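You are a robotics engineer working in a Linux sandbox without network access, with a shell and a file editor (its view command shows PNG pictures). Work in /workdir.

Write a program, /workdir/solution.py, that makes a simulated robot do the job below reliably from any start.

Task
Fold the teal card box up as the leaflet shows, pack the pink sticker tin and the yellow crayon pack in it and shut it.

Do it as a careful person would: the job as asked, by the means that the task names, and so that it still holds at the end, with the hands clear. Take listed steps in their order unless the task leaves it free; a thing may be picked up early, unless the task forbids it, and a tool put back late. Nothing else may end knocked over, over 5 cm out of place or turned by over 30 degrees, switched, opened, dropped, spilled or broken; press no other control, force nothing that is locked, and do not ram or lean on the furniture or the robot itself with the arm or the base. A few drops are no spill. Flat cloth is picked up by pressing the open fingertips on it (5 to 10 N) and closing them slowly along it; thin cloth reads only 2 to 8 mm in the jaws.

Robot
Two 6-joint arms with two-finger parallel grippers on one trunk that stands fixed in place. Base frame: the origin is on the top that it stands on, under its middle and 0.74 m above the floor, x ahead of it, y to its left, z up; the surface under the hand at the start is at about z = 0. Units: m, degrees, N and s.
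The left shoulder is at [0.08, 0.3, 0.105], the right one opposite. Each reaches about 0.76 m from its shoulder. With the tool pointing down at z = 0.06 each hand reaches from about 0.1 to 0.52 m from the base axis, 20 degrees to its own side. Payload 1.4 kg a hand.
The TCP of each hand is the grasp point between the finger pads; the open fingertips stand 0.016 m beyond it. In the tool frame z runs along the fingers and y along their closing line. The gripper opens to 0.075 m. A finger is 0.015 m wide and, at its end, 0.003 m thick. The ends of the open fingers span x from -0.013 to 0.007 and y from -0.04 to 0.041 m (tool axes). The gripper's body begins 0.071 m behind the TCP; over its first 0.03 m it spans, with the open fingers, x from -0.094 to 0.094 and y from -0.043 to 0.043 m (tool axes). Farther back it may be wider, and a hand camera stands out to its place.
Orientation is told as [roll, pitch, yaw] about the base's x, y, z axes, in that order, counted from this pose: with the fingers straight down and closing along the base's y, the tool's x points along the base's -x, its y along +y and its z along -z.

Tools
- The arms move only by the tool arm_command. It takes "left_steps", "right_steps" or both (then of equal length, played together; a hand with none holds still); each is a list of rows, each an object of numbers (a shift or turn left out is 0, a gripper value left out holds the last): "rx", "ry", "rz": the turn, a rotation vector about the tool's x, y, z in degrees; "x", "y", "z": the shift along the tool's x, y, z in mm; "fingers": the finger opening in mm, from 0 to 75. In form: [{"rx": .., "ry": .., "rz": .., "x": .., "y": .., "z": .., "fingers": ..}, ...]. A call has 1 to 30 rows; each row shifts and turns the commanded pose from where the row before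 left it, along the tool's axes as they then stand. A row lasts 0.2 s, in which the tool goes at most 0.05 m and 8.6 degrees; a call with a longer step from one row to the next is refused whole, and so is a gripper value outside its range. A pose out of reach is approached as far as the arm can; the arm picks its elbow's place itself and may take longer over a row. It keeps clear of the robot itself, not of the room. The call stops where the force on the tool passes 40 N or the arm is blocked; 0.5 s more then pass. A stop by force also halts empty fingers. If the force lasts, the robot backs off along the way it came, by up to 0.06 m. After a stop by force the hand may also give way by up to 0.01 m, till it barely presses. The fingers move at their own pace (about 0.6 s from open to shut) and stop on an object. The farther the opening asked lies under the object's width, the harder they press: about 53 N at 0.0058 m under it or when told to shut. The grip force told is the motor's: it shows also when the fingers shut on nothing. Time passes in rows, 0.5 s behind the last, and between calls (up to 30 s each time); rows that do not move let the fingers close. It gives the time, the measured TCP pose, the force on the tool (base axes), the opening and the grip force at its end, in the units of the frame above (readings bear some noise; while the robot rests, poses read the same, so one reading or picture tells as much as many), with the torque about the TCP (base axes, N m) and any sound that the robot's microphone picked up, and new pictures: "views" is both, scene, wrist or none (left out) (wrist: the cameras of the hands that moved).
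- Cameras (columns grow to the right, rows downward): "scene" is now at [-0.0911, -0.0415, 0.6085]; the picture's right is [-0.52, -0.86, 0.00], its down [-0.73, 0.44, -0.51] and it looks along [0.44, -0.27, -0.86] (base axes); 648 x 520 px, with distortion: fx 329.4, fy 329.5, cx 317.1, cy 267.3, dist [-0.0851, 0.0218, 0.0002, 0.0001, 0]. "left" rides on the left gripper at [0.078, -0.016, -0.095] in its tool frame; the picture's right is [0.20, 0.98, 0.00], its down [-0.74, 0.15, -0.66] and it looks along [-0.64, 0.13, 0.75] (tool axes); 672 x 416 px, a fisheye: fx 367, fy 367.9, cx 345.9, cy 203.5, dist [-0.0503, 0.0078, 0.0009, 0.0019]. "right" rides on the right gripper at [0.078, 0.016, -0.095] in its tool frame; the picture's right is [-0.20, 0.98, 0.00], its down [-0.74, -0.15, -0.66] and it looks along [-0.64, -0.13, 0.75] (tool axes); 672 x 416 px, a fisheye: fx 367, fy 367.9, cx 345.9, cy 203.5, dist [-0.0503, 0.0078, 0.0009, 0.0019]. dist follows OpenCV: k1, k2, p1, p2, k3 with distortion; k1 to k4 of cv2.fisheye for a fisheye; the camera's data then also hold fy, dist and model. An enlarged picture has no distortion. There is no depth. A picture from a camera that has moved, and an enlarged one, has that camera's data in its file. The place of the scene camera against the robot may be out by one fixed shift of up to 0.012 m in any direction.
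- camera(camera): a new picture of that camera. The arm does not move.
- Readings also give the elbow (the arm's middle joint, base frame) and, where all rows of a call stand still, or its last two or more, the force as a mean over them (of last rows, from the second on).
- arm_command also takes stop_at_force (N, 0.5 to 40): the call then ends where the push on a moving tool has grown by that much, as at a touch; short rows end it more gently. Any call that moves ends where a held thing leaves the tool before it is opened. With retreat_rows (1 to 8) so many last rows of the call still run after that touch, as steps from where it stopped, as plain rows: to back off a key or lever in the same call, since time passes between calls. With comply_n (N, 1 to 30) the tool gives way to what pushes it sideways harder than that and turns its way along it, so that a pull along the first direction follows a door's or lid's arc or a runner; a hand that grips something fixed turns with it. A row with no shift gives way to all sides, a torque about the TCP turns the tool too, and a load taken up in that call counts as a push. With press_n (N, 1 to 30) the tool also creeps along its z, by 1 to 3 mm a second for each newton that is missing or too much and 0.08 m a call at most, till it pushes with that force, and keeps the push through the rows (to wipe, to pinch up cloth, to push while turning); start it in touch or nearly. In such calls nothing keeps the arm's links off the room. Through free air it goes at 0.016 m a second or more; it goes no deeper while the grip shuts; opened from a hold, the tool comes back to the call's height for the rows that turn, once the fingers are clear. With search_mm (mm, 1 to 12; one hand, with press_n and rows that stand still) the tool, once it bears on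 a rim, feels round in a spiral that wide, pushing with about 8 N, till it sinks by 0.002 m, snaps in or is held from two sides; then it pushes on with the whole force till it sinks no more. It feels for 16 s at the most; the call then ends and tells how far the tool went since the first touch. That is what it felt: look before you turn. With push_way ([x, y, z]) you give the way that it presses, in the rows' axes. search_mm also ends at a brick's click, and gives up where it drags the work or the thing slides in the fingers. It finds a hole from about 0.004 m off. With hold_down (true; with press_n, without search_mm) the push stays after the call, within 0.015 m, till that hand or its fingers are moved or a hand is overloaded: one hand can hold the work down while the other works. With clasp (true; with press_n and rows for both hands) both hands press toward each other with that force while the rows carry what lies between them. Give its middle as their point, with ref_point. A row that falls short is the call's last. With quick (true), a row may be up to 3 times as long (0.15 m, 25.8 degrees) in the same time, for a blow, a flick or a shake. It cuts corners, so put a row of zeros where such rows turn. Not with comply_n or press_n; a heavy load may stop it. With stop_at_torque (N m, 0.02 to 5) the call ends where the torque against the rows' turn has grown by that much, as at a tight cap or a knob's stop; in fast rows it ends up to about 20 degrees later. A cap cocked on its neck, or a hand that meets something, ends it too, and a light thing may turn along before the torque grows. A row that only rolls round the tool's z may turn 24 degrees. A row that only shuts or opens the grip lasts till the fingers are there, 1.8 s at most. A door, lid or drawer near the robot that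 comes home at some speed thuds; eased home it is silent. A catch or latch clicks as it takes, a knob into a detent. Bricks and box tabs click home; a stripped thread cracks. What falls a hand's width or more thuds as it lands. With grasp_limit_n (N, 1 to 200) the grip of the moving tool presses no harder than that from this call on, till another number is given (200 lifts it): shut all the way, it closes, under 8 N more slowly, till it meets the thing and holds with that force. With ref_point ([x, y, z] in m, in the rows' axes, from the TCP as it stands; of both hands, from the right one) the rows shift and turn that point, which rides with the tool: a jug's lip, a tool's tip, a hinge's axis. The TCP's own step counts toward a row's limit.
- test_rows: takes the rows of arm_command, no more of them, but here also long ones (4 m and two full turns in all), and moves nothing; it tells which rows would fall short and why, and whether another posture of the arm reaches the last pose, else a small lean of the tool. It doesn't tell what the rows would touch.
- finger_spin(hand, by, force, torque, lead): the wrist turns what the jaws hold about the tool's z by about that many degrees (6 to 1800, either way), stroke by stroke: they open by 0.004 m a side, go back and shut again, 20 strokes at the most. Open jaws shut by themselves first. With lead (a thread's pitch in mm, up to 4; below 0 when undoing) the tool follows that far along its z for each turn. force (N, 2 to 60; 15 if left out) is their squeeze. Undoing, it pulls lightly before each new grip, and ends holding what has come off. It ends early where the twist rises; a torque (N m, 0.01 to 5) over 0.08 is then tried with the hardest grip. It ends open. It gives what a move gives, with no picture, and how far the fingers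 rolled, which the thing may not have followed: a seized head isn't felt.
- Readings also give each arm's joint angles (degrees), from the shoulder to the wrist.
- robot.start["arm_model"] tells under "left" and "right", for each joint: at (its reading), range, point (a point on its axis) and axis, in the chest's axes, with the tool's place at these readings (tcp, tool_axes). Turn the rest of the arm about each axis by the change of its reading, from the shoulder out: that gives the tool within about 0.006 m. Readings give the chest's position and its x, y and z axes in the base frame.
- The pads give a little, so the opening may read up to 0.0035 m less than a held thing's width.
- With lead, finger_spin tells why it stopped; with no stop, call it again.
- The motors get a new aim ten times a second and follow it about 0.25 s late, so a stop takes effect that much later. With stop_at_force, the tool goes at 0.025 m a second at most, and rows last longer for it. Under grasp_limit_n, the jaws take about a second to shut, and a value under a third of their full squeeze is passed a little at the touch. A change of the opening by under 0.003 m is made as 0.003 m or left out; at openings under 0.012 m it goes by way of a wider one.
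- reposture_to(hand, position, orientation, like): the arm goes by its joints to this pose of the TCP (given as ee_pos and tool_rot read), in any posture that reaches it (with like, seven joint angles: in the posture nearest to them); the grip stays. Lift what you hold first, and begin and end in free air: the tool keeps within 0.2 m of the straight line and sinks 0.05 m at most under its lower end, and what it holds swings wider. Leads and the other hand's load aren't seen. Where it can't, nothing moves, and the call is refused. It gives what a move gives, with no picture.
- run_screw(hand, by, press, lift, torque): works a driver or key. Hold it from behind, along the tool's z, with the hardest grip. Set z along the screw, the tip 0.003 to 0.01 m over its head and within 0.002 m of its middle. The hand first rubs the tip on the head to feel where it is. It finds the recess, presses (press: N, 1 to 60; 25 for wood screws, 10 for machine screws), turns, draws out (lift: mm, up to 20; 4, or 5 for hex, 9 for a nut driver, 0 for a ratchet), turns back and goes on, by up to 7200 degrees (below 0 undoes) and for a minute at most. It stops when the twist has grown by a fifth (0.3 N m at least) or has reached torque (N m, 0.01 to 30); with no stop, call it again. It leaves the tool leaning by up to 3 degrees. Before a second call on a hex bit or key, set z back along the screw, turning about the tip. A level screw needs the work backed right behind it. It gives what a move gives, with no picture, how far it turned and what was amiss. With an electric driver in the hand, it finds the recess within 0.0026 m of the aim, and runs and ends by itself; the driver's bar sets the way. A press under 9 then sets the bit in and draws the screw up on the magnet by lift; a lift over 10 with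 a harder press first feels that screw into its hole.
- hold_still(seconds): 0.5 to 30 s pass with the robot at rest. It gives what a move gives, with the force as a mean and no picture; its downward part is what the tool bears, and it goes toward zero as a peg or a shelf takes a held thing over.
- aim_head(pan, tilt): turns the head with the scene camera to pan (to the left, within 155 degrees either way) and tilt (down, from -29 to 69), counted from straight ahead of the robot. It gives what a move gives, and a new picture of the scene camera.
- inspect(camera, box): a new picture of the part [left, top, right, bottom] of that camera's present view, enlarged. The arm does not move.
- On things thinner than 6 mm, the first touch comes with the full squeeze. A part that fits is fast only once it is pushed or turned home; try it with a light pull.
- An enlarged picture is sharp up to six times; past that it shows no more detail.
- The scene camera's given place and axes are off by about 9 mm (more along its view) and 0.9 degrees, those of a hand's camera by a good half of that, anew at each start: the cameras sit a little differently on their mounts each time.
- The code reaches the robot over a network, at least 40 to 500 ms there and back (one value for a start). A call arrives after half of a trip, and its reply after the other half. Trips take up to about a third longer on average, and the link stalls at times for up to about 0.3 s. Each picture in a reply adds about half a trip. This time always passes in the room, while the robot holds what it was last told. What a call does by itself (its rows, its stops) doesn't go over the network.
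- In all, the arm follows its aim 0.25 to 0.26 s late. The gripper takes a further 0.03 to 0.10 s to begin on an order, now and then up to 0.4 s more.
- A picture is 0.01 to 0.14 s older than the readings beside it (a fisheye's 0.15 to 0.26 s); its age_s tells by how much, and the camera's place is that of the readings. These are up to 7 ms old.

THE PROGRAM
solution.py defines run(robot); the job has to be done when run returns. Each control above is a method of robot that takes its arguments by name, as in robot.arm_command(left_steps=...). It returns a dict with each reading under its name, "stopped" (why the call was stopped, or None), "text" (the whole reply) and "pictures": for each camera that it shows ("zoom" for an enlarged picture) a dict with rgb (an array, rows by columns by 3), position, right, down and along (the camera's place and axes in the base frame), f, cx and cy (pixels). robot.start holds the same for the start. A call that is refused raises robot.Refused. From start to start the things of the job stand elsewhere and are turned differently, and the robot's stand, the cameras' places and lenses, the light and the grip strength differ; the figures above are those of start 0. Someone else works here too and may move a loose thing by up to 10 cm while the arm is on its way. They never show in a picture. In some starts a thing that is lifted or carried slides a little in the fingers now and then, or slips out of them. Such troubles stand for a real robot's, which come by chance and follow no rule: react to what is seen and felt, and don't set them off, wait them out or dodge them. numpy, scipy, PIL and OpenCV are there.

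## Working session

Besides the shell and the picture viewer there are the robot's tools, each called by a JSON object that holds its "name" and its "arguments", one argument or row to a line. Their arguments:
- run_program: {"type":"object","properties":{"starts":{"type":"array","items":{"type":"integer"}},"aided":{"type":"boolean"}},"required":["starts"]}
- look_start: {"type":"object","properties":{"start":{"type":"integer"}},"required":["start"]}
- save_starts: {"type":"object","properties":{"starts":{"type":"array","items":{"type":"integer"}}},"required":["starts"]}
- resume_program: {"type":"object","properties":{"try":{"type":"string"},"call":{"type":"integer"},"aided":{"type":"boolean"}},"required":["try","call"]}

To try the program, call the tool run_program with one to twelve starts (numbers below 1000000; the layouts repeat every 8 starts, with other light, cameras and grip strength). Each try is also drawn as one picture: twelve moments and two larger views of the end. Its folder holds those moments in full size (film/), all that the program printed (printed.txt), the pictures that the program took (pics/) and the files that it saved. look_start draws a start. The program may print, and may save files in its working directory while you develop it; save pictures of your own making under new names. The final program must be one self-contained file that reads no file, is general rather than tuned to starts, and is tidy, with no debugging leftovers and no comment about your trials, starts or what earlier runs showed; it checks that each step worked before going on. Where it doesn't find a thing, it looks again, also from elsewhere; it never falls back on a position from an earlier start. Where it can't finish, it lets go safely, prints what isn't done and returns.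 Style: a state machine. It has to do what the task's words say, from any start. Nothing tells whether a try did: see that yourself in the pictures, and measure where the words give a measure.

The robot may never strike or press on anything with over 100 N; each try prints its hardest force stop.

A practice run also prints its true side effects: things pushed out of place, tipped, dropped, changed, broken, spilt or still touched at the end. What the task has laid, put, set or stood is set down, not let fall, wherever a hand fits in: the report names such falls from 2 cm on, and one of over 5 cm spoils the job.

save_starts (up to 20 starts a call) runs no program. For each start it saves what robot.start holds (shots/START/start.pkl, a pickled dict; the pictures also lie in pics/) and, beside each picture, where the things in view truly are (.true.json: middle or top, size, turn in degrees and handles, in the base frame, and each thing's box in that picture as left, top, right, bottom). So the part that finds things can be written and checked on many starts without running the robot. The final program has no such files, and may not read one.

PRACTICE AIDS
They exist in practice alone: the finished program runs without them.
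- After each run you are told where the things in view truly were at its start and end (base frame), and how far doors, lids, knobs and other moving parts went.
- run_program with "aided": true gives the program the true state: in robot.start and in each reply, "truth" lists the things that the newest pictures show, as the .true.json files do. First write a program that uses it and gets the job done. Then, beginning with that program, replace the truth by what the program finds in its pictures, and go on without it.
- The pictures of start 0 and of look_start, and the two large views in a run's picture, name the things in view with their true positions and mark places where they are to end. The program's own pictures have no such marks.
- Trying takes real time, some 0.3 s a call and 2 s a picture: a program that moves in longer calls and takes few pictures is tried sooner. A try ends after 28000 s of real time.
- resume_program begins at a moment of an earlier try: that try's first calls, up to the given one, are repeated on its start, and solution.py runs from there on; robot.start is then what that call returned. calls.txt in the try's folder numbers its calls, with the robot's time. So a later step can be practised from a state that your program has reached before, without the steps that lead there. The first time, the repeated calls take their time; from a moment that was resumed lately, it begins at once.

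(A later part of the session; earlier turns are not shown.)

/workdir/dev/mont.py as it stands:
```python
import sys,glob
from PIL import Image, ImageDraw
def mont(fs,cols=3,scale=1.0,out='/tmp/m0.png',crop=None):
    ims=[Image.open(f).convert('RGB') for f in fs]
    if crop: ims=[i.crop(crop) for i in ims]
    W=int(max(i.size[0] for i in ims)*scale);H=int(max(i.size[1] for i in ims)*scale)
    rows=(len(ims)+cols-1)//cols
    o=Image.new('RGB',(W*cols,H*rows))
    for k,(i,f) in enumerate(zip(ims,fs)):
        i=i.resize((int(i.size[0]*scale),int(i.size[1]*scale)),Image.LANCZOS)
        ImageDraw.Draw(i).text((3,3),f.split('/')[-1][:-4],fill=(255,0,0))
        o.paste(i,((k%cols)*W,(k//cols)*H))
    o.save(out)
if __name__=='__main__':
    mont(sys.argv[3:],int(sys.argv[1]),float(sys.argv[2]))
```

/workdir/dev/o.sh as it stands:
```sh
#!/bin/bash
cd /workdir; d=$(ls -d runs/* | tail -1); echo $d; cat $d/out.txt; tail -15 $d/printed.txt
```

{"name": "resume_program", "arguments": {
  "try": "062_start6",
  "call": 633,
  "aided": true
}}

```text
start 6: the program ran to its end; ended at 1769 s after 201 calls; force stops 1, the hardest at 45 N; side effects: none; picture: runs/067_start6/film.png
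truly, at the start (base frame, m): teal card box middle [0.214, -0.122, 0.002], turned 1.0 degrees; pink sticker tin middle [0.169, -0.439, 0.009], turned 30.0 degrees; teal card box inside top [0.214, -0.12, 0.003], turned 1.0 degrees; yellow crayon pack middle [0.328, -0.404, 0.008], turned 32.0 degrees; teal card box right lid wing middle [0.321, 0.099, 0.002], turned to 0.0 degrees (shut 90.0, open 0.0); teal card box lid flap middle [0.211, 0.196, 0.002], turned to 0.0 degrees (shut 90.0, open 0.0); teal card box lid middle [0.212, 0.095, 0.002], turned to 0.0 degrees (shut 90.0, open 0.0); teal card box right back ear middle [0.334, -0.013, 0.002], turned to 0.0 degrees (shut 90.0, open 0.0); card box leaflet middle [0.515, -0.027, 0.133], turned -98.0 degrees; teal card box left lid wing middle [0.102, 0.097, 0.002], turned to 0.0 degrees (shut 90.0, open 0.0); teal card box back wall middle [0.213, -0.011, 0.002], turned to -0.0 degrees (shut 90.0, open 0.0); teal card box inner wall middle [0.216, -0.297, 0.002], turned to -0.0 degrees (shut 90.0, open 0.0); teal card box wall top middle [0.216, -0.265, 0.002], turned to -0.0 degrees (shut 90.0, open 0.0); teal card box left front ear middle [0.095, -0.231, 0.002], turned to -0.0 degrees (shut 90.0, open 0.0); teal card box right side middle [0.335, -0.12, 0.002], turned to -0.0 degrees (shut 90.0, open 0.0); teal card box front wall middle [0.215, -0.232, 0.002], turned to -0.0 degrees (shut 90.0, open 0.0)
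truly, at the end (base frame, m): teal card box middle [0.477, 0.182, 0.054], turned 37.0 degrees; pink sticker tin middle [0.169, -0.439, 0.009], turned 30.0 degrees; teal card box inside top [0.476, 0.184, 0.054], turned 37.0 degrees; yellow crayon pack middle [0.328, -0.404, 0.008], turned 32.0 degrees; teal card box lid flap middle [0.332, 0.377, 0.087], turned to 101.7 degrees (shut 90.0, open 0.0); teal card box left lid wing middle [0.297, 0.276, 0.056], turned to 87.4 degrees (shut 90.0, open 0.0); teal card box lid middle [0.364, 0.334, 0.034], turned to 25.4 degrees (shut 90.0, open 0.0); teal card box right lid wing middle [0.439, 0.381, 0.056], turned to 87.5 degrees (shut 90.0, open 0.0); teal card box left back ear middle [0.381, 0.207, 0.027], turned to 93.3 degrees (shut 90.0, open 0.0); teal card box back wall middle [0.423, 0.255, 0.002], turned to 40.4 degrees (shut 90.0, open 0.0); teal card box right back ear middle [0.481, 0.282, 0.027], turned to 91.4 degrees (shut 90.0, open 0.0); teal card box left side middle [0.392, 0.142, 0.077], turned to 89.0 degrees (shut 90.0, open 0.0); teal card box wall top middle [0.49, 0.164, 0.15], turned to 86.1 degrees (shut 90.0, open 0.0); teal card box right side middle [0.54, 0.252, 0.077], turned to 89.0 degrees (shut 90.0, open 0.0); teal card box inner wall middle [0.499, 0.152, 0.126], turned to 93.1 degrees (shut 90.0, open 0.0); teal card box left front ear middle [0.451, 0.112, 0.128], turned to 89.6 degrees (shut 90.0, open 0.0)
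truly, parts that move: teal card box right lid wing turns from 90 (shut) to 0 (open) degrees: 0 at the start, 0 to 87.8 on the way, 87.5 at the end; teal card box lid flap turns from 90 (shut) to 0 (open) degrees: 0 at the start, 0 to 172 on the way, 101.7 at the end; teal card box lid turns from 90 (shut) to 0 (open) degrees: 0 at the start, -6.2 to 64 on the way, 25.4 at the end; teal card box right back ear turns from 90 (shut) to 0 (open) degrees: 0 at the start, 0 to 172 on the way, 91.4 at the end; teal card box left lid wing turns from 90 (shut) to 0 (open) degrees: 0 at the start, 0 to 91 on the way, 87.4 at the end; teal card box back wall turns from 90 (shut) to 0 (open) degrees: -0 at the start, -0.1 to 90.5 on the way, 40.4 at the end; teal card box inner wall turns from 90 (shut) to 0 (open) degrees: -0 at the start, -0 to 93.1 on the way, 93.1 at the end; teal card box wall top turns from 90 (shut) to 0 (open) degrees: -0 at the start, -0 to 88.8 on the way, 86.1 at the end
```

```bash
cd /workdir; dev/o.sh | cut -c1-180
```

```text
runs/067_start6
    at [260.   5. -21.] err [-7.9  4.   1.4]  | ls=89 rbe=78 lfe=90 lbe=81 fw=90 wt=89 iw=90 rlw=86 llw=91 lf=93 | STATE 634
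-- TurnEar right back ear 18.5 left (0, 1) [  0. -30.] call 634
   hold r tip [  2.1 -31.1   2.9] lag [ 2.1 -1.1  0.1] F [-2.1  0.2 14.9] gap 0.0 box 260 5 -21 0 rs=91 rfe=90
     .0 l tip [86.9 93.8 38. ] lag [-0.7  0.4  0.5] F [-1.1 -0.3  0. ] gap 50.0 box 260 5 -21 0 rs=91 rfe=90
     .5 l tip [87.6 70.1 36.8] lag [-0.1  2.5 -0.6] F [ 4.1 -0.3  1.1] gap 53.0 box 260 5 -21 0 rbe=121 rs=91 rfe=90
     .10 l tip [82.3 50.  37.6] lag [-1.6  2.7 -0. ] F [ 1.6 -0.2 -0.1] gap 23.1 box 260 5 -21 0 rbe=155 rs=90 rfe=90
     .15 l tip [87.8 48.9 38.1] lag [-4.7  3.   0.9] F [0.8 0.7 3.1] gap 7.8 box 260 4 -21 0 rbe=172 rs=89 rfe=90
   round l tip [87.7 48.8 37.8] lag [-4.9  2.9  0.6] F [-1.  -0.1  2. ] gap 7.5 box 260 4 -21 0 rbe=172 rs=89 rfe=90
     .0 l tip [85.2 63.  37.7] lag [-2.1 -0.5  0.3] F [ 2.2 -1.2 -0.6] gap 46.2 box 260 4 -21 0 rbe=133 rs=89 rfe=90
     .5 l tip [85.8 88.7 36.9] lag [-1.  -0.6 -0.6] F [ 4.1 -0.5 -0.5] gap 54.4 box 260 4 -21 0 rbe=93 rs=89 rfe=90
     .10 l tip [ 89.1 102.6  38.1] lag [-0.6 -0.5  0.8] F [-1.5  0.8  0.6] gap 47.3 box 260 4 -21 0 rbe=93 rs=89 rfe=90
   back l tip [ 89.1 102.6  38.1] lag [-0.6 -0.5  0.8] F [-1.5  0.8  0.6] gap 47.3 box 260 4 -21 0 rbe=93 rs=89 rfe=90
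   look 424 0.96 at [260.   4. -21.] err [-7.3  4.9  1.2]  | rs=89 rfe=90 rbe=93 | STATE 657
-- TurnEar left back ear 17.8 left (0, -1) [  0. -30.] call 657
   hold r tip [ -1.  -30.5   3.9] lag [-1.  -0.5 -0. ] F [ 2.2 -1.9 17.2] gap 0.0 box 260 4 -21 0 
     .0 l tip [-89.   95.8  38.4] lag [-1.3  2.4  0.9] F [-0.7  1.7  0.5] gap 49.6 box 260 4 -21 0 lbe=103
     .5 l tip [-89.1  70.5  38.7] lag [-1.3  2.9  1.3] F [0.  1.6 0.6] gap 52.7 box 260 4 -21 0 lbe=136
     .10 l tip [-83.5  48.8  38.3] lag [0.1 2.5 0.7] F [-2.   2.3 -1.2] gap 20.4 box 260 5 -21 0 lbe=160
     .15 l tip [-91.   45.4  38.5] lag [1.6 1.3 1.3] F [-0.1  2.3  4.9] gap 8.8 box 260 5 -21 0 lbe=172
   round l tip [-91.1  45.4  38.5] lag [1.4 1.3 1.4] F [0.  1.4 4.2] gap 8.5 box 260 5 -21 0 lbe=172
     .0 l tip [-82.3  58.4  37.3] lag [ 5.  -3.2 -0.1] F [ 1.8 -1.8  0.8] gap 46.6 box 260 5 -21 0 lbe=139
     .5 l tip [-76.5  80.3  38.2] lag [10.3 -7.1  0.7] F [ 2.9 -1.4  0.9] gap 51.7 box 260 5 -21 0 lbe=112
     .10 l tip [-73.4  95.9  38.6] lag [14.8 -6.3  1.3] F [ 3.3 -1.5  3.9] gap 46.2 box 259 5 -21 0 lbe=93
   back l tip [-73.4  95.9  38.6] lag [14.8 -6.3  1.3] F [ 3.3 -1.5  3.9] gap 46.2 box 259 5 -21 0 lbe=93
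   look 425 0.96 at [259.   6. -21.] err [-7.7  4.   1.2]  | lbe=91 | STATE 677
-- LiftLid  14.4 left (-1, 70, 20, 8, -1) [-0. -0.] call 677
   hold r tip [-2.   0.6  2.8] lag [-2.   0.6 -0.1] F [ 3.8 -2.7 19.6] gap 0.0 box 259 6 -21 0 
   gripped l tip [-89.2 210.7  26.6] lag [-0.7  0.9 -0.9] F [-1.2 -1.  -0.4] gap 2.7 box 259 6 -21 0 
   up l tip [-91.9 100.4 125.6] lag [-4.6  6.   2. ] F [-1.5  4.7 -4.6] gap 3.1 box 259 6 -21 0 llw=85 l=-6 bw=72
   bent l tip [-91.9 132.7  97.8] lag [-4.5 10.6  6.9] F [-0.2 -0.1  5.4] gap 3.1 box 259 6 -21 0 llw=84 l=38 bw=30
   back l tip [-91.8 162.3  87.4] lag [-4.3  2.7  0. ] F [1.1 0.1 1.6] gap 3.1 box 259 6 -21 0 llw=85 l=19 bw=24
   look 457 0.91 at [259.   7. -20.] err [-8.8  2.8  0.5] bw-3 l+4 lf-3 | bw=23 l=13 llw=85 | STATE 697
-- PushLid  10.5 left (0, 95, 75, -25, 1) [ -0. -79.] call 697
   hold r tip [ -0.2 -78.7  61. ] lag [-1.4  9.4 -0. ] F [ 1.2 -3.9 12.6] gap 0.0 box 261 16 -20 0 
     .0 l tip [  0.  187.8 100.3] lag [-1.2  1.7 -1.7] F [ 0.7  1.7 -0.9] gap 0.0 box 261 16 -20 0 l=14 bw=36
     .5 l tip [  0.9 142.7 133.9] lag [-0.3  0.5 -1.3] F [ 1.6  3.2 -0.6] gap 0.0 box 261 16 -20 0 l=20 bw=55
     .10 l tip [  1.   91.5 148.9] lag [-0.2  2.  -1.1] F [2.4 2.7 1. ] gap 0.0 box 261 16 -20 0 l=26 bw=73
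     .15 l tip [  1.2  37.4 144.2] lag [-0.   2.  -0.7] F [ 0.7  1.5 -1.6] gap 0.0 box 261 16 -20 0 l=31 bw=90
     .20 l tip [  0.9  19.7 135.8] lag [-0.3  2.1 -1.6] F [-2.1  2.1 -1.2] gap 0.0 box 261 16 -20 0 l=42 bw=90
   pushed l tip [  0.9  19.7 135.8] lag [-0.3  2.1 -1.6] F [-2.1  2.1 -1.2] gap 0.0 box 261 16 -20 0 l=42 bw=90
     .0 l tip [  1.2 102.9 148.8] lag [0.  0.6 0.1] F [-1.4 -1.  -2. ] gap 0.0 box 261 16 -20 0 l=24 bw=70
     .5 l tip [  0.9 184.5 105.6] lag [-0.3  0.1 -0.1] F [-1.6 -2.4  0.2] gap 0.0 box 261 16 -20 0 l=16 bw=38
     .10 l tip [  0.2 218.9  58.2] lag [-1.  -0.1  0.8] F [-0.6 -2.3  1.5] gap 0.0 box 261 16 -20 0 l=16 bw=37
   look 513 0.96 at [261.  16. -20.] err [-8.2  4.   0.9] wt+3 rlw+3 | bw=37 l=16 | STATE 714
   locate pink sticker tin None (array([ 177.9, -409.7,  125.3]), np.float64(27.8)) [0.169, -0.439, 0.009] 30.0
   locate pink sticker tin None (array([ 177.8, -409.7,  125.2]), np.float64(27.7)) [0.169, -0.439, 0.009] 30.0
   locate pink sticker tin -35 None [0.169, -0.439, 0.009] 30.0
   locate pink sticker tin -35 None [0.169, -0.439, 0.009] 30.0
   locate pink sticker tin 35 None [0.169, -0.439, 0.009] 30.0
   locate pink sticker tin 35 None [0.169, -0.439, 0.009] 30.0
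HITCH pack the pink sticker tin is not in view
   look 508 0.95 at [261.  16. -20.] err [-8.3  3.9  0.9] rlw+3 |  | STATE 723
   locate pink sticker tin None (array([ 187.5, -404. ,  126.3]), np.float64(27.8)) [0.169, -0.439, 0.009] 30.0
   locate pink sticker tin None (array([ 188.2, -404.2,  126.3]), np.float64(27.8)) [0.169, -0.439, 0.009] 30.0
   locate pink sticker tin -35 None [0.169, -0.439, 0.009] 30.0
   locate pink sticker tin -35 None [0.169, -0.439, 0.009] 30.0
   locate pink sticker tin 35 None [0.169, -0.439, 0.009] 30.0
   locate pink sticker tin 35 None [0.169, -0.439, 0.009] 30.0
HITCH pack the pink sticker tin is not in view
   look 508 0.95 at [261.  16. -20.] err [-8.2  4.   0.9] rlw+3 |  | STATE 731
   locate pink sticker tin None (array([ 187.5, -403.9,  126.6]), np.float64(28.0)) [0.169, -0.439, 0.009] 30.0
   locate pink sticker tin None (array([ 187.7, -403.9,  126.6]), np.float64(28.0)) [0.169, -0.439, 0.009] 30.0
   locate pink sticker tin -35 None [0.169, -0.439, 0.009] 30.0
   locate pink sticker tin -35 None [0.169, -0.439, 0.009] 30.0
   locate pink sticker tin 35 None [0.169, -0.439, 0.009] 30.0
   locate pink sticker tin 35 None [0.169, -0.439, 0.009] 30.0
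HITCH pack the pink sticker tin is not in view
   look 511 0.95 at [261.  16. -20.] err [-8.2  4.   0.9] rlw+3 |  | STATE 739
   locate pink sticker tin None (array([ 187.2, -403.1,  127.2]), np.float64(28.7)) [0.169, -0.439, 0.009] 30.0
   locate pink sticker tin None (array([ 186.9, -403.1,  126.9]), np.float64(28.6)) [0.169, -0.439, 0.009] 30.0
   locate pink sticker tin -35 None [0.169, -0.439, 0.009] 30.0
   locate pink sticker tin -35 None [0.169, -0.439, 0.009] 30.0
   locate pink sticker tin 35 None [0.169, -0.439, 0.009] 30.0
   locate pink sticker tin 35 None [0.169, -0.439, 0.009] 30.0
HITCH pack the pink sticker tin is not in view
   look 510 0.95 at [261.  16. -20.] err [-8.3  4.   0.9] rlw+3 |  | STATE 747
   locate pink sticker tin None (array([ 187.9, -404.1,  126.3]), np.float64(27.7)) [0.169, -0.439, 0.009] 30.0
   locate pink sticker tin None (array([ 188. , -404.1,  126.2]), np.float64(27.7)) [0.169, -0.439, 0.009] 30.0
   locate pink sticker tin -35 None [0.169, -0.439, 0.009] 30.0
   locate pink sticker tin -35 None [0.169, -0.439, 0.009] 30.0
   locate pink sticker tin 35 None [0.169, -0.439, 0.009] 30.0
   locate pink sticker tin 35 None [0.169, -0.439, 0.009] 30.0
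HITCH pack the pink sticker tin is not in view
   look 508 0.95 at [261.  16. -20.] err [-8.3  4.   0.9] rlw+3 |  | STATE 755
-- ShutLid  11.2 left (0, 106, 75, -25, 1) [ -0. -79.] call 755
   hold r tip [ -0.3 -78.7  62. ] lag [ 0.1 11.1  0. ] F [ 0.  -3.8 12.4] gap 0.0 box 265 26 -20 0 bw=35
     .0 l tip [ -2.8 166.7 133.6] lag [-2.5  0.9 -0.3] F [ 0.4  1.9 -0.4] gap 0.0 box 265 26 -20 0 bw=49
     .4 l tip [ -1.7 125.6 154.1] lag [-1.4 -0.6  0.4] F [1.9 2.  0.3] gap 0.0 box 265 26 -20 0 l=20 bw=63
     .8 l tip [ -0.3  83.  160.9] lag [ 0.1 -0.1 -0.9] F [ 1.7  2.6 -0.1] gap 0.0 box 265 26 -20 0 l=24 bw=76
     .12 l tip [  0.4  39.9 157.4] lag [ 0.4  1.2 -0.3] F [0.8 0.9 0. ] gap 0.0 box 265 27 -20 0 l=27 bw=90
     .16 l tip [  0.8   5.5 140.7] lag [ 0.8  2.3 -1.5] F [-2.1  3.4 -0.3] gap 0.0 box 265 27 -20 0 l=45 bw=90
     .20 l tip [  0.5  -7.1 129.8] lag [ 0.5  1.3 -1.5] F [1.4 2.2 1. ] gap 0.0 box 265 27 -20 0 llw=87 l=54 bw=90
   pushed l tip [  0.5  -7.1 129.8] lag [ 0.5  1.3 -1.5] F [1.4 2.2 1. ] gap 0.0 box 265 27 -20 0 llw=87 l=54 bw=90
   left l tip [ -0.   -6.5 129.9] lag [ 0.3  1.  -1.4] F [1.1 0.7 0.5] gap 0.0 box 265 26 -20 0 llw=87 l=54 bw=90
     .0 l tip [  0.2 -10.2 122.2] lag [ 0.7 -0.3  2. ] F [-0.1  0.6  1.8] gap 0.0 box 263 20 -20 0 llw=87 l=58 bw=90
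     .4 l tip [  0.  -13.  131.9] lag [ 0.3 -0.2  1.4] F [-0.3  0.2  0.5] gap 39.8 box 258 7 -20 0 llw=88 l=56 bw=90
     .8 l tip [  0.4 -15.  140. ] lag [ 0.4 -0.4  1.4] F [-1.1  0.9  0.2] gap 74.8 box 253 -6 -20 0 llw=88 l=52 bw=90
     .12 l tip [  1.  -23.1 125.6] lag [ 1.  -0.9  1.9] F [-1.9  1.6 -1.2] gap 74.8 box 253 -6 -20 0 llw=88 l=54 bw=90
     .16 l tip [  0.2 -27.4 107.2] lag [ 0.2 -2.3  0.3] F [-2.4  2.3 -0.1] gap 74.8 box 253 -6 -20 0 lf=102 llw=88 l=57 bw=90
   astride l tip [  0.2 -27.4 107.2] lag [ 0.2 -2.3  0.3] F [-2.4  2.3 -0.1] gap 74.8 box 253 -6 -20 0 lf=102 llw=88 l=57 bw=90
     .0 l tip [  1.2 -18.5 107.4] lag [0.1 0.9 0.6] F [ 1.  -0.1  1.9] gap 54.1 box 250 -11 -20 0 lf=130 llw=88 l=58 bw=90
     .4 l tip [  1.2 -18.5 107.4] lag [0.1 0.9 0.6] F [-0.7  0.9  2.3] gap 54.1 box 250 -11 -20 0 lf=130 llw=88 l=58 bw=90
   pinch l tip [  1.2 -18.5 107.4] lag [0.1 0.9 0.6] F [-0.7  0.9  2.3] gap 54.1 box 250 -11 -20 0 lf=130 llw=88 l=58 bw=90
     .0 l tip [  0.8 -16.6 108.6] lag [-0.   1.9  1.7] F [-0.1  0.3  3. ] gap 51.3 box 250 -12 -20 0 lf=133 llw=88 l=58 bw=89
     .4 l tip [  0.8 -16.6 108.6] lag [-0.   1.9  1.7] F [-0.4  0.4  3.3] gap 51.3 box 250 -12 -20 0 lf=133 llw=88 l=58 bw=89
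   pinch l tip [  0.8 -16.6 108.6] lag [-0.   1.9  1.7] F [-0.4  0.4  3.3] gap 51.3 box 250 -12 -20 0 lf=133 llw=88 l=58 bw=89
     .0 l tip [  0.8 -16.6 108.6] lag [-0.   1.9  1.7] F [-0.1  0.9  2.5] gap 51.3 box 250 -12 -20 0 lf=133 llw=88 l=58 bw=89
     .4 l tip [  0.8 -16.6 108.6] lag [-0.   1.9  1.7] F [ 0.5 -0.   3. ] gap 51.3 box 250 -12 -20 0 lf=133 llw=88 l=58 bw=89
   pinch l tip [  0.8 -16.6 108.6] lag [-0.   1.9  1.7] F [ 0.5 -0.   3. ] gap 51.3 box 250 -12 -20 0 lf=133 llw=88 l=58 bw=89
HITCH shut left arm: row 3 (row 3: the arm would meet the other arm; short by 0.006 m and 2.0 degrees)
reposture_to refused: it found no way there; nothing moved
   look 128 0.02 at [298. 302.  20.] err [  53.1 -133.6  -87.9] rbe+3 wt+4 iw-3 bw+36 l+17 llw+22 lf-15 | rbe=89 bw=50 l=32 lf=116 | STATE 793
-- ShutLid  8.3 left (45, 106, 45, -45, 1) [ -0. -79.] call 793
HITCH shut right arm: row 24 (row 24: the arm would meet the other arm; short by 0.011 m and 2.0 degrees)
   look 217 0.22 at [323. 314.  22.] err [  7.8   5.3 -87.6] rbe-18 lbe+18 wt+4 iw-3 bw+68 l-18 rlw-31 llw-74 lf-60 | lf=172 | STATE 802
MOVE [310.8 239.3   9.4] -2.5
-- Carry  20.0 left  call 802
STOPPED call 803 stopped in row 8 (left hand): the force on the tool passed its limit at 45 N (the readings are from after the stop); the commanded pose is now the measured one {'l
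HITCH shut left arm: stopped in row 8 (left hand): the force on the tool passed its limit at 45 N (the readings are from after the stop); the commanded pose is now the measured one
   look 267 0.28 at [379. 212.  23.] err [-41.4  47.  -89.2] rbe-91 lbe+9 wt+4 iw-3 bw+84 l-27 rlw-7 llw-11 lf-76 | rbe=92 lbe=94 bw=37 l=26 lf=97 | STATE 810
MOVE [337.6 259.  -21.2] -9.6
-- Carry  20.0 left  call 810
   closer 36 0.14 16 0.06
   register left 36 0.14 [-2.6  5.4  2.7]
HITCH shut the box is not where it was seen
   look 279 0.15 at [471. 160.  38.] err [-65.4  67.7 -65. ] rbe-126 lbe-67 wt+4 iw-3 bw+75 l-12 rlw-7 llw-91 lf-108 | bw=42 lf=102 | STATE 819
-- ShutLid  12.6 left (0, 106, 60, -25, 1) [  0. -79.] call 819
   hold r tip [-18.1 -96.4  31.3] lag [-1.5 -3.3  0. ] F [ 0.6 -0.7  1.1] gap 0.0 box 477 182 37 40 
HITCH shut the holding hand has missed the box
     .0 r tip [ -19.  -119.    79.9] lag [-1.1 -2.6 -2.3] F [ 0.5  0.6 -0.6] gap 0.0 box 477 182 37 40 
     .4 r tip [ -18.3 -128.1  105.4] lag [-0.5 -1.6 -2.3] F [0.9 4.3 1.5] gap 0.0 box 477 182 37 40 
   look 198 0.05 at [477. 182.  37.] err [-55.5  80.1 -74.5] rbe-126 lbe-79 wt+4 iw-3 bw+63 l+9 rlw-78 llw-96 lf-15 |  | STATE 833
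```

```bash
cd /workdir; ls runs/067_start6/pics | grep png | sed -n '1,200p' | tr '\n' ' ' | cut -c1-900; python3 dev/mont.py 3 0.8 runs/067_start6/pics/71[67]_scene.png runs/067_start6/pics/718_scene.png $(ls runs/067_start6/pics/7[789]*_zoom.png | head -2)
```

```text
696_zoom.png 697_scene.png 703_right.png 720_zoom.png 723_right.png 741_zoom.png 744_right.png 747_left.png 759_zoom.png 760_scene.png 761_zoom.png 778_zoom.png 779_scene.png 780_scene.png 781_scene.png 782_scene.png 783_scene.png 785_scene.png 786_scene.png 787_zoom.png 788_scene.png 789_scene.png 790_scene.png 791_scene.png 792_scene.png 793_scene.png 794_scene.png 795_zoom.png 796_scene.png 797_scene.png 798_scene.png 799_scene.png 800_scene.png 801_scene.png 802_scene.png 803_zoom.png 804_scene.png 805_scene.png 806_scene.png 807_scene.png 808_scene.png 809_scene.png 810_scene.png 811_zoom.png 812_scene.png 813_scene.png 814_scene.png 815_scene.png 816_scene.png 817_scene.png 818_scene.png 819_zoom.png 838_scene.png 839_zoom.png 856_zoom.png 857_scene.png 858_zoom.png 865_zoom.png 866_scene.png 867_zoom.png 873_zoom.png 874_scene.png 875_zoom.png 877_left.png 882_zoom.png 883_scene.pTraceback (most recent call last):
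  File "/workdir/dev/mont.py", line 15, in <module>
    mont(sys.argv[3:],int(sys.argv[1]),float(sys.argv[2]))
    ~~~~^^^^^^^^^^^^^^^^^^^^^^^^^^^^^^^^^^^^^^^^^^^^^^^^^^
  File "/workdir/dev/mont.py", line 4, in mont
    ims=[Image.open(f).convert('RGB') for f in fs]
         ~~~~~~~~~~^^^
    fp = builtins.open(filename, "rb")
FileNotFoundError: [Errno 2] No such file or directory: 'runs/067_start6/pics/71[67]_scene.png'
```

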